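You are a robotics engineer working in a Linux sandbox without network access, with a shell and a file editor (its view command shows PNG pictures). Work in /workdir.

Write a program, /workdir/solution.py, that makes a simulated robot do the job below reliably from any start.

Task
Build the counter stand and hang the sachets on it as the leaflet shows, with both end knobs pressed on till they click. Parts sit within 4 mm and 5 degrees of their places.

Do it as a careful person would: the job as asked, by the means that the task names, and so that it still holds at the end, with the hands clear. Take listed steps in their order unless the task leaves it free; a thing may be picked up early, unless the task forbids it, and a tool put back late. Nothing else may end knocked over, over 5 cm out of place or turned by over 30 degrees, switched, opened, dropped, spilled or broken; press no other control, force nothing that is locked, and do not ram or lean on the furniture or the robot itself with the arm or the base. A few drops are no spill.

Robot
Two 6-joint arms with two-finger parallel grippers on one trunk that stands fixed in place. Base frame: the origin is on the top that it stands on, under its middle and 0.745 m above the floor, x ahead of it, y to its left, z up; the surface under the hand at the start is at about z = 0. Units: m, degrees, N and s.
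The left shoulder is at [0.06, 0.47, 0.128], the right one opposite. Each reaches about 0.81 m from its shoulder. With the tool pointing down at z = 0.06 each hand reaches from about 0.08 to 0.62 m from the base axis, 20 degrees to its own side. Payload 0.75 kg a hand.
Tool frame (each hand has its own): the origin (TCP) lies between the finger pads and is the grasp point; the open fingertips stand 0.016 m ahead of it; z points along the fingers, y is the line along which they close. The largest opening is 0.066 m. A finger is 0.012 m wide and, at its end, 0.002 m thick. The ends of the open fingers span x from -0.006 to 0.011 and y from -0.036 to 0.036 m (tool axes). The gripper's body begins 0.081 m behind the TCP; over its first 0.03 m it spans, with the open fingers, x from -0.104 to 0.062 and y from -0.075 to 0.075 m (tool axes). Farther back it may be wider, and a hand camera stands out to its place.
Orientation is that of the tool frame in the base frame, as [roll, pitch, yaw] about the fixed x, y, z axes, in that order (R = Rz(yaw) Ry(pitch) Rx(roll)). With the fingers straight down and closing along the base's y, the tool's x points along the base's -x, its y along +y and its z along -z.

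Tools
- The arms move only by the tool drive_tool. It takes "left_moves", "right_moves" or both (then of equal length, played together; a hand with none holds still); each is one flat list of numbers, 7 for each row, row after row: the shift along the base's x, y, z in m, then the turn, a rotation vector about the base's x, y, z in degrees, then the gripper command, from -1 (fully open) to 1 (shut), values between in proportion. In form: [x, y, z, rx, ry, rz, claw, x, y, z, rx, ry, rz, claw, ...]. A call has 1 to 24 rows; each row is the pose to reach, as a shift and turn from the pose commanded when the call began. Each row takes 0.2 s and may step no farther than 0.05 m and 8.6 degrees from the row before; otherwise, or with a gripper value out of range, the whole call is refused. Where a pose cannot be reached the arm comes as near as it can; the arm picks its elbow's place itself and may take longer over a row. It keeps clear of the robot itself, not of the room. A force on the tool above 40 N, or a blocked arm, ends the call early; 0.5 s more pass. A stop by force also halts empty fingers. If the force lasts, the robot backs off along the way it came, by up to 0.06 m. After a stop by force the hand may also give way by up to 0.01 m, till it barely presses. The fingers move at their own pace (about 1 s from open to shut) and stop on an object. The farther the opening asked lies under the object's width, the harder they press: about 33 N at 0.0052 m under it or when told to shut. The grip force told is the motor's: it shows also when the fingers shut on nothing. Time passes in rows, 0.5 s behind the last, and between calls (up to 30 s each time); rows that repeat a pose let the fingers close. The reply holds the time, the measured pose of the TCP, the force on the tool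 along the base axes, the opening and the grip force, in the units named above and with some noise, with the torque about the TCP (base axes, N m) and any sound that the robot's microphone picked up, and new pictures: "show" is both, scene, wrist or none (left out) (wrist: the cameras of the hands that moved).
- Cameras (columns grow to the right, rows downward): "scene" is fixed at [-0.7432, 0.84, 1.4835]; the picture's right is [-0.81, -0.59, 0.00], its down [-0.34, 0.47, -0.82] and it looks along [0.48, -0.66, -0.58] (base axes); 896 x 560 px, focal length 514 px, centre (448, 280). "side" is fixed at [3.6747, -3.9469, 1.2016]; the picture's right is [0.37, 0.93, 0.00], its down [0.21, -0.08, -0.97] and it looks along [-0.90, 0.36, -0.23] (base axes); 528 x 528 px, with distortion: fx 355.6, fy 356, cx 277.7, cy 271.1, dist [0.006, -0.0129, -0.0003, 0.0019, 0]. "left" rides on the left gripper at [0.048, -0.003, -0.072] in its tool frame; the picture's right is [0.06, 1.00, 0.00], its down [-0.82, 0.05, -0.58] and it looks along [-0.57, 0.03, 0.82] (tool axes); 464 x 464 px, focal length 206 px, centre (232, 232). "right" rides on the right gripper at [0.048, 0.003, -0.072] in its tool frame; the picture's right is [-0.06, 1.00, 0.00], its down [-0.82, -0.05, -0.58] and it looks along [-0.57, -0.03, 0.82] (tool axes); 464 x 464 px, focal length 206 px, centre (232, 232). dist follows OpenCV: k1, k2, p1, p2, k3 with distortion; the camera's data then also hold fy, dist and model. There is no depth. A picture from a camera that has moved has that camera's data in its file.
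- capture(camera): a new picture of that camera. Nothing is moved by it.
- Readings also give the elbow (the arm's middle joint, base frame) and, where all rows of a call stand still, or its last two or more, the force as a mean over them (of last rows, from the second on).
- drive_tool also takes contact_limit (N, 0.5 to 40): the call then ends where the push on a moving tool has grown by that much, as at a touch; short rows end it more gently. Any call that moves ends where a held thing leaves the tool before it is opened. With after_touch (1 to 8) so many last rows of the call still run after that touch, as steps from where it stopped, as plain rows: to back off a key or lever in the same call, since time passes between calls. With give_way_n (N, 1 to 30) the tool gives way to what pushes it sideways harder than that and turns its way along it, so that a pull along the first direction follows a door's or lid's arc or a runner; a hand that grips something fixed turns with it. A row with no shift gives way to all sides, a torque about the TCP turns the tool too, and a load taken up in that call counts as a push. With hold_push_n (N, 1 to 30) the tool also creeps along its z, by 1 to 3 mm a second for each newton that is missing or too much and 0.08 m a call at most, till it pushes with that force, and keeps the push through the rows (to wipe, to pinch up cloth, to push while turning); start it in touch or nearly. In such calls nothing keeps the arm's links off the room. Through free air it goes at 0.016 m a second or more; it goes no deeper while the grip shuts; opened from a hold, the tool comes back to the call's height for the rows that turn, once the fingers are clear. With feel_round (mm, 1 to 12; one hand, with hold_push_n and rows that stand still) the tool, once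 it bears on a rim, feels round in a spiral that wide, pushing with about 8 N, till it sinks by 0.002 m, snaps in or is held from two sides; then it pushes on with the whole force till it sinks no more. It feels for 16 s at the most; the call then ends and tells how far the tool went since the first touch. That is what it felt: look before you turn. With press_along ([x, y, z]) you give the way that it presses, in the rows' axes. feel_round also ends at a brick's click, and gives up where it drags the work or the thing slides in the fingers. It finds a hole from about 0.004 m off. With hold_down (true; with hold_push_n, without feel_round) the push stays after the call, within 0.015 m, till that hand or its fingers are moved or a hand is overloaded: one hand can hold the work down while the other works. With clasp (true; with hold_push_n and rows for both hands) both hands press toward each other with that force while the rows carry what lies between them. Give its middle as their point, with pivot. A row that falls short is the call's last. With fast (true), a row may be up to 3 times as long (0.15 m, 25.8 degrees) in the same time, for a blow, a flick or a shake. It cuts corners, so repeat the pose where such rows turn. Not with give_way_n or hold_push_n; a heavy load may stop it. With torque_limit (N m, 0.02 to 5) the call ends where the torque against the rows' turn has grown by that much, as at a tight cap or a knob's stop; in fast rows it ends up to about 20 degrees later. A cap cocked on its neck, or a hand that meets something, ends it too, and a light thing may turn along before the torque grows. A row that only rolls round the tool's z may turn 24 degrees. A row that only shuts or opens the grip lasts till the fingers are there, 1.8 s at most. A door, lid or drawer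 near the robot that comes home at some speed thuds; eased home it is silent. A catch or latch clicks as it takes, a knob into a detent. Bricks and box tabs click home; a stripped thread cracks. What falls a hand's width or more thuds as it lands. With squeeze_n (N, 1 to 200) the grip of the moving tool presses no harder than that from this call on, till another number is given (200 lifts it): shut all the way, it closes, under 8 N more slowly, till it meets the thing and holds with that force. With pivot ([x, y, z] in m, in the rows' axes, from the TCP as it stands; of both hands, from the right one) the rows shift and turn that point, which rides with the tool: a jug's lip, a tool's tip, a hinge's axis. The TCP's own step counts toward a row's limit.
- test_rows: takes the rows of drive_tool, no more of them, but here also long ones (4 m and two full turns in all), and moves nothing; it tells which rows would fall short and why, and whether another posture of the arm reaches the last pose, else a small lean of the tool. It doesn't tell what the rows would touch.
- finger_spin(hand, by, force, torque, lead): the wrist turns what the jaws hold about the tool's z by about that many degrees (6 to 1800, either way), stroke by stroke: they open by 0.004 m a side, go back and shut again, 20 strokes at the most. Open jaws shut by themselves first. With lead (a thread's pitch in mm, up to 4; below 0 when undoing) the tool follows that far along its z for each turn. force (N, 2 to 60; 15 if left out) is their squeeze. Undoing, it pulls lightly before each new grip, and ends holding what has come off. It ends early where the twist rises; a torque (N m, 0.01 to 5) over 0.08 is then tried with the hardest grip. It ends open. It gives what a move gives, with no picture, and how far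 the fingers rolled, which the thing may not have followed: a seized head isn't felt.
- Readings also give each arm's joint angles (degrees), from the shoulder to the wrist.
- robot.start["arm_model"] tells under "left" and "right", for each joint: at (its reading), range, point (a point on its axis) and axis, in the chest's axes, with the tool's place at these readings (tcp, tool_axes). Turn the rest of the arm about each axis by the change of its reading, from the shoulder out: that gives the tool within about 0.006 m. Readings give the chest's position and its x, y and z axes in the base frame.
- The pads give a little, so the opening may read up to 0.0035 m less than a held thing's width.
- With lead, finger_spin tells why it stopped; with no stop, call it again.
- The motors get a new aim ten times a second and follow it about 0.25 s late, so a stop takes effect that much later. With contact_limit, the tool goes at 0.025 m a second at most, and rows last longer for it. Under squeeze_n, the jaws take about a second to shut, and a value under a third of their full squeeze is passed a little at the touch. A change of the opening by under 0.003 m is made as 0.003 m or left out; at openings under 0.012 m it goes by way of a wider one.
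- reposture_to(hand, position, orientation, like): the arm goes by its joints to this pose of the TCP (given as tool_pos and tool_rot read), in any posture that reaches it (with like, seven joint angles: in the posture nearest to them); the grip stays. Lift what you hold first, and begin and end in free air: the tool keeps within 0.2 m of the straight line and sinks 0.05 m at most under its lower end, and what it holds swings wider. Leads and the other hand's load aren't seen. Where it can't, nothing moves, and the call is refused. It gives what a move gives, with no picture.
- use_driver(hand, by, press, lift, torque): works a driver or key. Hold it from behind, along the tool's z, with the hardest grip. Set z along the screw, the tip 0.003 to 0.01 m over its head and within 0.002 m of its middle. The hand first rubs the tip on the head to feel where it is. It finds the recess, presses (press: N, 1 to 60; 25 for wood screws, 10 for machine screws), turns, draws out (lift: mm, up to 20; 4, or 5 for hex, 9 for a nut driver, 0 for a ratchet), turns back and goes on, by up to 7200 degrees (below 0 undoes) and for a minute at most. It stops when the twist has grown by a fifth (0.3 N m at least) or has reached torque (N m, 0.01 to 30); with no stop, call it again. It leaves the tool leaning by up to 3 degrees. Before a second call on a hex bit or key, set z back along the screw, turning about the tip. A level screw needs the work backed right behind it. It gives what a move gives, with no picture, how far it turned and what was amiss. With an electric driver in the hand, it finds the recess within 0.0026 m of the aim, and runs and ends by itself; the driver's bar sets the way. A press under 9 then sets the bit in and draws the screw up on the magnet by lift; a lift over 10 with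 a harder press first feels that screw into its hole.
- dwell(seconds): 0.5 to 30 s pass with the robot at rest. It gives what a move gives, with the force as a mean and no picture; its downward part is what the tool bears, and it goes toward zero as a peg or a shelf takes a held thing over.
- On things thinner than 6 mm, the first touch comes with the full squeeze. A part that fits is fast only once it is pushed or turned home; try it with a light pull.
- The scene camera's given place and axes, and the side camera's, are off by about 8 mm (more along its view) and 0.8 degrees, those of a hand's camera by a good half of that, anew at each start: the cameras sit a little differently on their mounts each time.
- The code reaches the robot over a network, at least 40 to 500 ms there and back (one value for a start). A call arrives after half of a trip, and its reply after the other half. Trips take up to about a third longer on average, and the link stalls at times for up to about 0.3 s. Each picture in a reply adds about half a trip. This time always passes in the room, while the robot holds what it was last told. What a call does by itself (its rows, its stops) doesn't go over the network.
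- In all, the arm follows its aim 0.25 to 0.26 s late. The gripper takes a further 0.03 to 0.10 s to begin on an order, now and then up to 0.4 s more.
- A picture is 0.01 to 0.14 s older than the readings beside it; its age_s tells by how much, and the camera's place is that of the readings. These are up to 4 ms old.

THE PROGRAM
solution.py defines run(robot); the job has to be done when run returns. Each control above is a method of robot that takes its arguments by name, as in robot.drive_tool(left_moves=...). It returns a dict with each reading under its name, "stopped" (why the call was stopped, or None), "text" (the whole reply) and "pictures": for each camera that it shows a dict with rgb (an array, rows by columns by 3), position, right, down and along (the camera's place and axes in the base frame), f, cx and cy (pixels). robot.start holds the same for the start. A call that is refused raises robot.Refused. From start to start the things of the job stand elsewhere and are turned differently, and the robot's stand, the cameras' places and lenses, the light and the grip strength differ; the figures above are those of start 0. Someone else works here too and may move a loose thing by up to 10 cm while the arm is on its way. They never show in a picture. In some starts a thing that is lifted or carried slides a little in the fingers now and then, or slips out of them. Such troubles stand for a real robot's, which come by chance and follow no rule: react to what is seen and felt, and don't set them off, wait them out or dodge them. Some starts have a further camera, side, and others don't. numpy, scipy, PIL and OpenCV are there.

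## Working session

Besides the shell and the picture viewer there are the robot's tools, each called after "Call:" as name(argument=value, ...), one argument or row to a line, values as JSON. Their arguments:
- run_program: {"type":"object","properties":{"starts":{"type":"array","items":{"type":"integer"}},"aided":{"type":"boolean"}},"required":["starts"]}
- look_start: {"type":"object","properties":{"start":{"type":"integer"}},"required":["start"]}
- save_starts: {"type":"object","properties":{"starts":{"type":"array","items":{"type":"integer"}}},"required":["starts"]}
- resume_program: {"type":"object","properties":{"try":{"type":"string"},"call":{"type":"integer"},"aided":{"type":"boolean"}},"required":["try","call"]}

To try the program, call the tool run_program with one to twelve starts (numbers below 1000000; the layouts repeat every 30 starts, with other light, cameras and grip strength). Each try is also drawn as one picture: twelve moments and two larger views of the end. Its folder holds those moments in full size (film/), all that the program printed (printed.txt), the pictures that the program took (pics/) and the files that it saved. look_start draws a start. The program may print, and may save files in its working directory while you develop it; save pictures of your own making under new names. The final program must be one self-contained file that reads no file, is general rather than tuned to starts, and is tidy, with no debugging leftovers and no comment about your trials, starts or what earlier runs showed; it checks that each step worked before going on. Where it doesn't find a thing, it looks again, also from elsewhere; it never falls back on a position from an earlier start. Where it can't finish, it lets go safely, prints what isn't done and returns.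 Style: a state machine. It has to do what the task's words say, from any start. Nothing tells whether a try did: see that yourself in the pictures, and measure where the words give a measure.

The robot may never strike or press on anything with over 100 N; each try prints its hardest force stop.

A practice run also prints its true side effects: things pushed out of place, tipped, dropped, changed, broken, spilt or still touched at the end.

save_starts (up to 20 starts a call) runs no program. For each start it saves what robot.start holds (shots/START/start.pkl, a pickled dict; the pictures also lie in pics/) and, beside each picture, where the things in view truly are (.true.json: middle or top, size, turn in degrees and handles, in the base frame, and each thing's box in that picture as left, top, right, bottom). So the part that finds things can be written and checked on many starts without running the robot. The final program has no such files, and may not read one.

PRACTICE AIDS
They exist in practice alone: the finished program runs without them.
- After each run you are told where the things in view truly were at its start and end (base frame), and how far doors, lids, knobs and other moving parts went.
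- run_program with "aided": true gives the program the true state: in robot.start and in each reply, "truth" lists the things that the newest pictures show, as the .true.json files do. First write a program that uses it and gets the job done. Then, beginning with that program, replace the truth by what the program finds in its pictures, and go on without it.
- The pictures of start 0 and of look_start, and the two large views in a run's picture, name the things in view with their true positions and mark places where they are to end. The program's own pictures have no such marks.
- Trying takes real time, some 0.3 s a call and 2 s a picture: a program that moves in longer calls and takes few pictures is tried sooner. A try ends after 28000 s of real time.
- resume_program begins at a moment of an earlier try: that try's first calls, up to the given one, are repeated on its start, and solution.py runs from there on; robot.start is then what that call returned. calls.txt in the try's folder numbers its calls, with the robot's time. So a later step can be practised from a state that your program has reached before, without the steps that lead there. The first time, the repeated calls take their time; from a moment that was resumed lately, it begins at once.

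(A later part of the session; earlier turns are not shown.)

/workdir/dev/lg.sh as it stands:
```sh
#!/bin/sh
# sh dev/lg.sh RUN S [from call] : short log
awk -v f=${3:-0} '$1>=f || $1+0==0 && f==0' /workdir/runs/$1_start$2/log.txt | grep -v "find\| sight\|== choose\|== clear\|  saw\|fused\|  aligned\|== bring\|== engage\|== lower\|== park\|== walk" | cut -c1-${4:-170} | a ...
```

Call:
resume_program(
  try="021_start1",
  call=372,
)

```text
start 1: the program ran to its end; ended at 1041 s after 277 calls; force stops 0; side effects: cs knob0 is still touched; picture: runs/022_start1/film.png
truly, at the start (base frame, m): stand foot middle [0.32, -0.019, 0.016], turned 23.0 degrees; post middle [0.251, 0.177, 0.076], turned 127.0 degrees; post middle [0.287, -0.179, 0.076], turned 162.0 degrees; peg rail middle [0.421, 0.3, 0.015], turned -90.0 degrees; hazelnut sachet middle [0.331, 0.264, 0.053], turned -90.0 degrees; pistachio sachet middle [0.166, -0.205, 0.009], turned -31.0 degrees; chickpea sachet middle [0.299, 0.429, 0.053], turned 81.0 degrees; raisin sachet middle [0.331, -0.418, 0.053], turned -90.0 degrees; post middle [0.243, 0.241, 0.076], turned 175.0 degrees; post middle [0.285, -0.385, 0.076], turned 98.0 degrees; peg rail middle [0.405, -0.282, 0.015], turned -92.0 degrees; raisin sachet middle [0.331, 0.336, 0.053], turned -90.0 degrees; chickpea sachet middle [0.331, -0.346, 0.053], turned -90.0 degrees; pistachio sachet middle [0.235, -0.388, 0.053], turned -121.0 degrees; hazelnut sachet middle [0.299, 0.199, 0.053], turned -98.0 degrees; header sign middle [0.488, -0.31, 0.039], turned -90.0 degrees
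truly, at the end (base frame, m): stand foot middle [0.237, -0.004, 0.016], turned -87.0 degrees; post middle [0.266, 0.112, 0.082], turned 128.0 degrees; post middle [0.277, -0.117, 0.082], turned 173.0 degrees; peg rail middle [0.248, -0.003, 0.126], turned -87.0 degrees; hazelnut sachet middle [0.235, 0.089, 0.09], turned -87.0 degrees; pistachio sachet middle [0.24, 0.028, 0.09], turned 91.0 degrees; chickpea sachet middle [0.237, 0.028, 0.207], turned 94.0 degrees; raisin sachet middle [0.242, -0.096, 0.09], turned -88.0 degrees; post middle [0.266, 0.113, 0.199], turned 176.0 degrees; post middle [0.277, -0.117, 0.199], turned 144.0 degrees; peg rail middle [0.248, -0.003, 0.243], turned -87.0 degrees; raisin sachet middle [0.235, 0.09, 0.207], turned -87.0 degrees; chickpea sachet middle [0.24, -0.034, 0.09], turned -89.0 degrees; pistachio sachet middle [0.241, -0.034, 0.207], turned -89.0 degrees; hazelnut sachet middle [0.243, -0.096, 0.207], turned 93.0 degrees; header sign middle [0.271, -0.002, 0.279], turned -87.0 degrees
649 Trouble: the gold knob is not seen in the hand
```

```bash
cd /workdir; sh dev/lg.sh 022 1; tail -12 runs/022_start1/log.txt | cut -c1-200
```

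```text
372 0 resumed /workdir/runs/021_start1/c/372.pkl
372 0 == pick right red rail step 6, red rail lean 15 cost 0.29 379 grip 29.40 30.00 [0.2 0.6 0.1]; p [-0.2 0.2 -1.9 0.3 0.2 -0.4] 0.58; 396 entry [-0.6 1.5 -1.8 -0.3 1.5 -0.4] 0.34; 399 entry [-0.8 0.4 -5.4 -0.5 0.4 -4.4] 0.27; 402 home [-0.8 0.8 0.3 -0.3 0.8 0.5] 0.03; 406 left [-0.6 0.8 -0.1 0.0 0.8 0.0] 0.81 -0.15;
406 683 == pick left orange sachet [112.0 -68.0] lean 0 cost 3.65 413 grip 1.40 3.00 [-0.6 0.0 -0.1];
421 720 parked at [106.6 -72.9 4.7]
424 724 == pick left blue sachet step 7, blue sachet lean 12 cost 1.44 431 grip 1.40 3.00 [-0.6 0.4 0.4]; p [-0.2 -1.2 0.4] 0.14; p [-0.5 0.1 1.1] 0.15; p [-0.2 -0.9 -0.8] 0.28; p [-0.1 -1.2 0.3] 0.23; 457 entry [1.5 -1.5 1.4] 0.08; 460 home [0.2 -0.6 1.5] 0.57; 464 left [1.7 0.6 0.2] 1.59 0.77;
464 781 == pick right green sachet step 7, green sachet lean 12 cost 1.54 471 grip 1.70 3.00 [0.6 0.5 0.2]; p [0.2 -0.8 1.1] 0.72; p [1.1 1.2 0.2] 0.23; p [0.8 0.2 1.6] 0.50; p [-0.2 0.0 1.8] 0.49; 496 entry [0.9 1.6 0.4] 0.62; 499 home [1.3 -0.3 -0.3] 0.14; 503 left [-0.4 -0.1 -0.9] 0.77 -2.61;
503 838 == pick left purple sachet step 7, purple sachet lean 0 cost 1.52 509 grip 1.40 3.00 [0.2 0.6 0.1]; p [-0.5 -0.7 0.3] 0.37; 527 entry [-0.0 -1.7 0.2] 0.33; 530 home [0.3 -0.9 2.5] 0.65; 534 left [0.9 -0.1 2.1] 0.51 0.31;
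534 888 == pick right orange sachet step 7, orange sachet lean 0 cost 1.39 540 grip 1.40 3.00 [0.3 -0.1 1.1]; p [0.2 0.1 -1.4] 0.13; p [-1.3 -0.3 0.8] 0.16; 559 entry [0.4 0.1 0.2] 0.41; 562 home [0.7 0.2 2.0] 0.33; 566 left [1.2 0.4 1.5] 0.48 -0.87;
566 936 == pick right yellow header step 8, yellow header lean 28 cost 0.54 575 grip 3.10 3.00 [0.5 0.3 0.6]; p [0.3 0.7 -2.4 -0.1 0.7 -2.8] 0.16; p [0.0 0.2 -0.4 -0.4 0.2 0.2] 0.17; 593 entry [-0.1 0.6 -0.0 -0.9 0.6 1.2] 0.45; 596 entry [-0.7 0.4 0.1 -0.6 0.4 -0.1] 0.26; 599 home [-0.2 1.2 2.0 -0.4 1.2 1.8] 0.55; 603 left [-0.5 0.3 1.4 -0.3 0.3 0.9] 0.42 0.05;
603 986 == pick left gold knob step 9, gold knob lean 15 cost 0.35 609 grip 19.00 20.00 [0.0 0.4 -0.5]; p [0.3 1.0 -0.7] 0.19; p [1.1 -1.4 -0.5] 0.26; p [-0.1 0.9 -0.9] 0.37; 630 entry [0.5 -0.4 1.0] 0.35; 633 home [0.3 -0.7 1.9] 0.35;
636 1031 push 8 [] [0.2 -0.3 1.5]
639 1034 push 14 [] [0.4 -0.6 1.4]
642 1036 push 20 [] [0.2 -0.5 1.2]
643 1040 REPLY drive_tool heard: snap
649 1040 PRINT Trouble: the gold knob is not seen in the hand
649 1040 END real 774.05 cpu 16.20
647 1040   saw r gold knob 0.00 0 [-1.1 0.0 -0.7] 0.00
647 1040   saw l gold knob 0.00 0 [0.0 0.0 0.0] 0.00
647 1040   aligned stand [-0.3 0.3 0.0] left [0.5 0.1 -0.8] right [-0.6 0.1 -1.5] yellow header [0.0 -0.3 -0.2] gold knob [0.0 0.0 0.0]
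649 1040   saw l stand 0.58 95 [0.5 0.0 -1.2] 0.23
649 1040   saw r stand 0.57 111 [-0.2 -0.2 -1.2] 0.38
649 1040   saw l yellow header 0.78 38 [0.5 0.2 -1.0] 0.16
649 1040   saw r yellow header 0.86 19 [-0.5 0.0 -1.2] 0.53
649 1040   saw r gold knob 0.00 0 [-1.0 0.0 -0.4] 0.00
649 1040   saw l gold knob 0.00 0 [0.0 -0.0 0.0] 0.00
649 1040   aligned stand [-0.0 0.0 0.0] left [0.5 -0.0 -1.0] right [-0.5 0.0 -1.4] yellow header [0.0 0.1 0.3] gold knob [0.0 0.0 0.0]
649 1040 PRINT Trouble: the gold knob is not seen in the hand
649 1040 END real 774.05 cpu 16.20
```

```bash
cd /workdir; python dev/sh.py 022_1 627 633 642 645 -z 0.045; awk '$1>=633 && $1<=645' runs/022_start1/log.txt | grep "knob\|REPLY" | grep -v aligned | cut -c1-160
```

```text
633 1028   saw r gold knob 0.00 0 [-1.1 0.3 -0.1] 0.00
633 1028   saw l gold knob 0.50 10 [-0.0 -0.0 0.0] 0.04
636 1031   saw r gold knob 0.00 0 [-0.9 0.2 -0.3] 0.00
636 1031   saw l gold knob 0.50 10 [-0.0 -0.0 -0.0] 0.02
639 1034   saw r gold knob 0.00 0 [-1.1 0.4 -0.7] 0.00
639 1034   saw l gold knob 0.50 10 [-0.0 -0.0 -0.0] 0.01
642 1036   saw r gold knob 0.00 0 [-1.1 0.2 -1.0] 0.00
642 1036   saw l gold knob 0.51 10 [0.0 0.0 0.0] 0.03
643 1040 REPLY drive_tool heard: snap
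645 1040   saw r gold knob 0.00 0 [-1.0 0.3 -0.9] 0.00
645 1040   saw l gold knob 0.00 0 [-0.0 -0.0 0.0] 0.00
```

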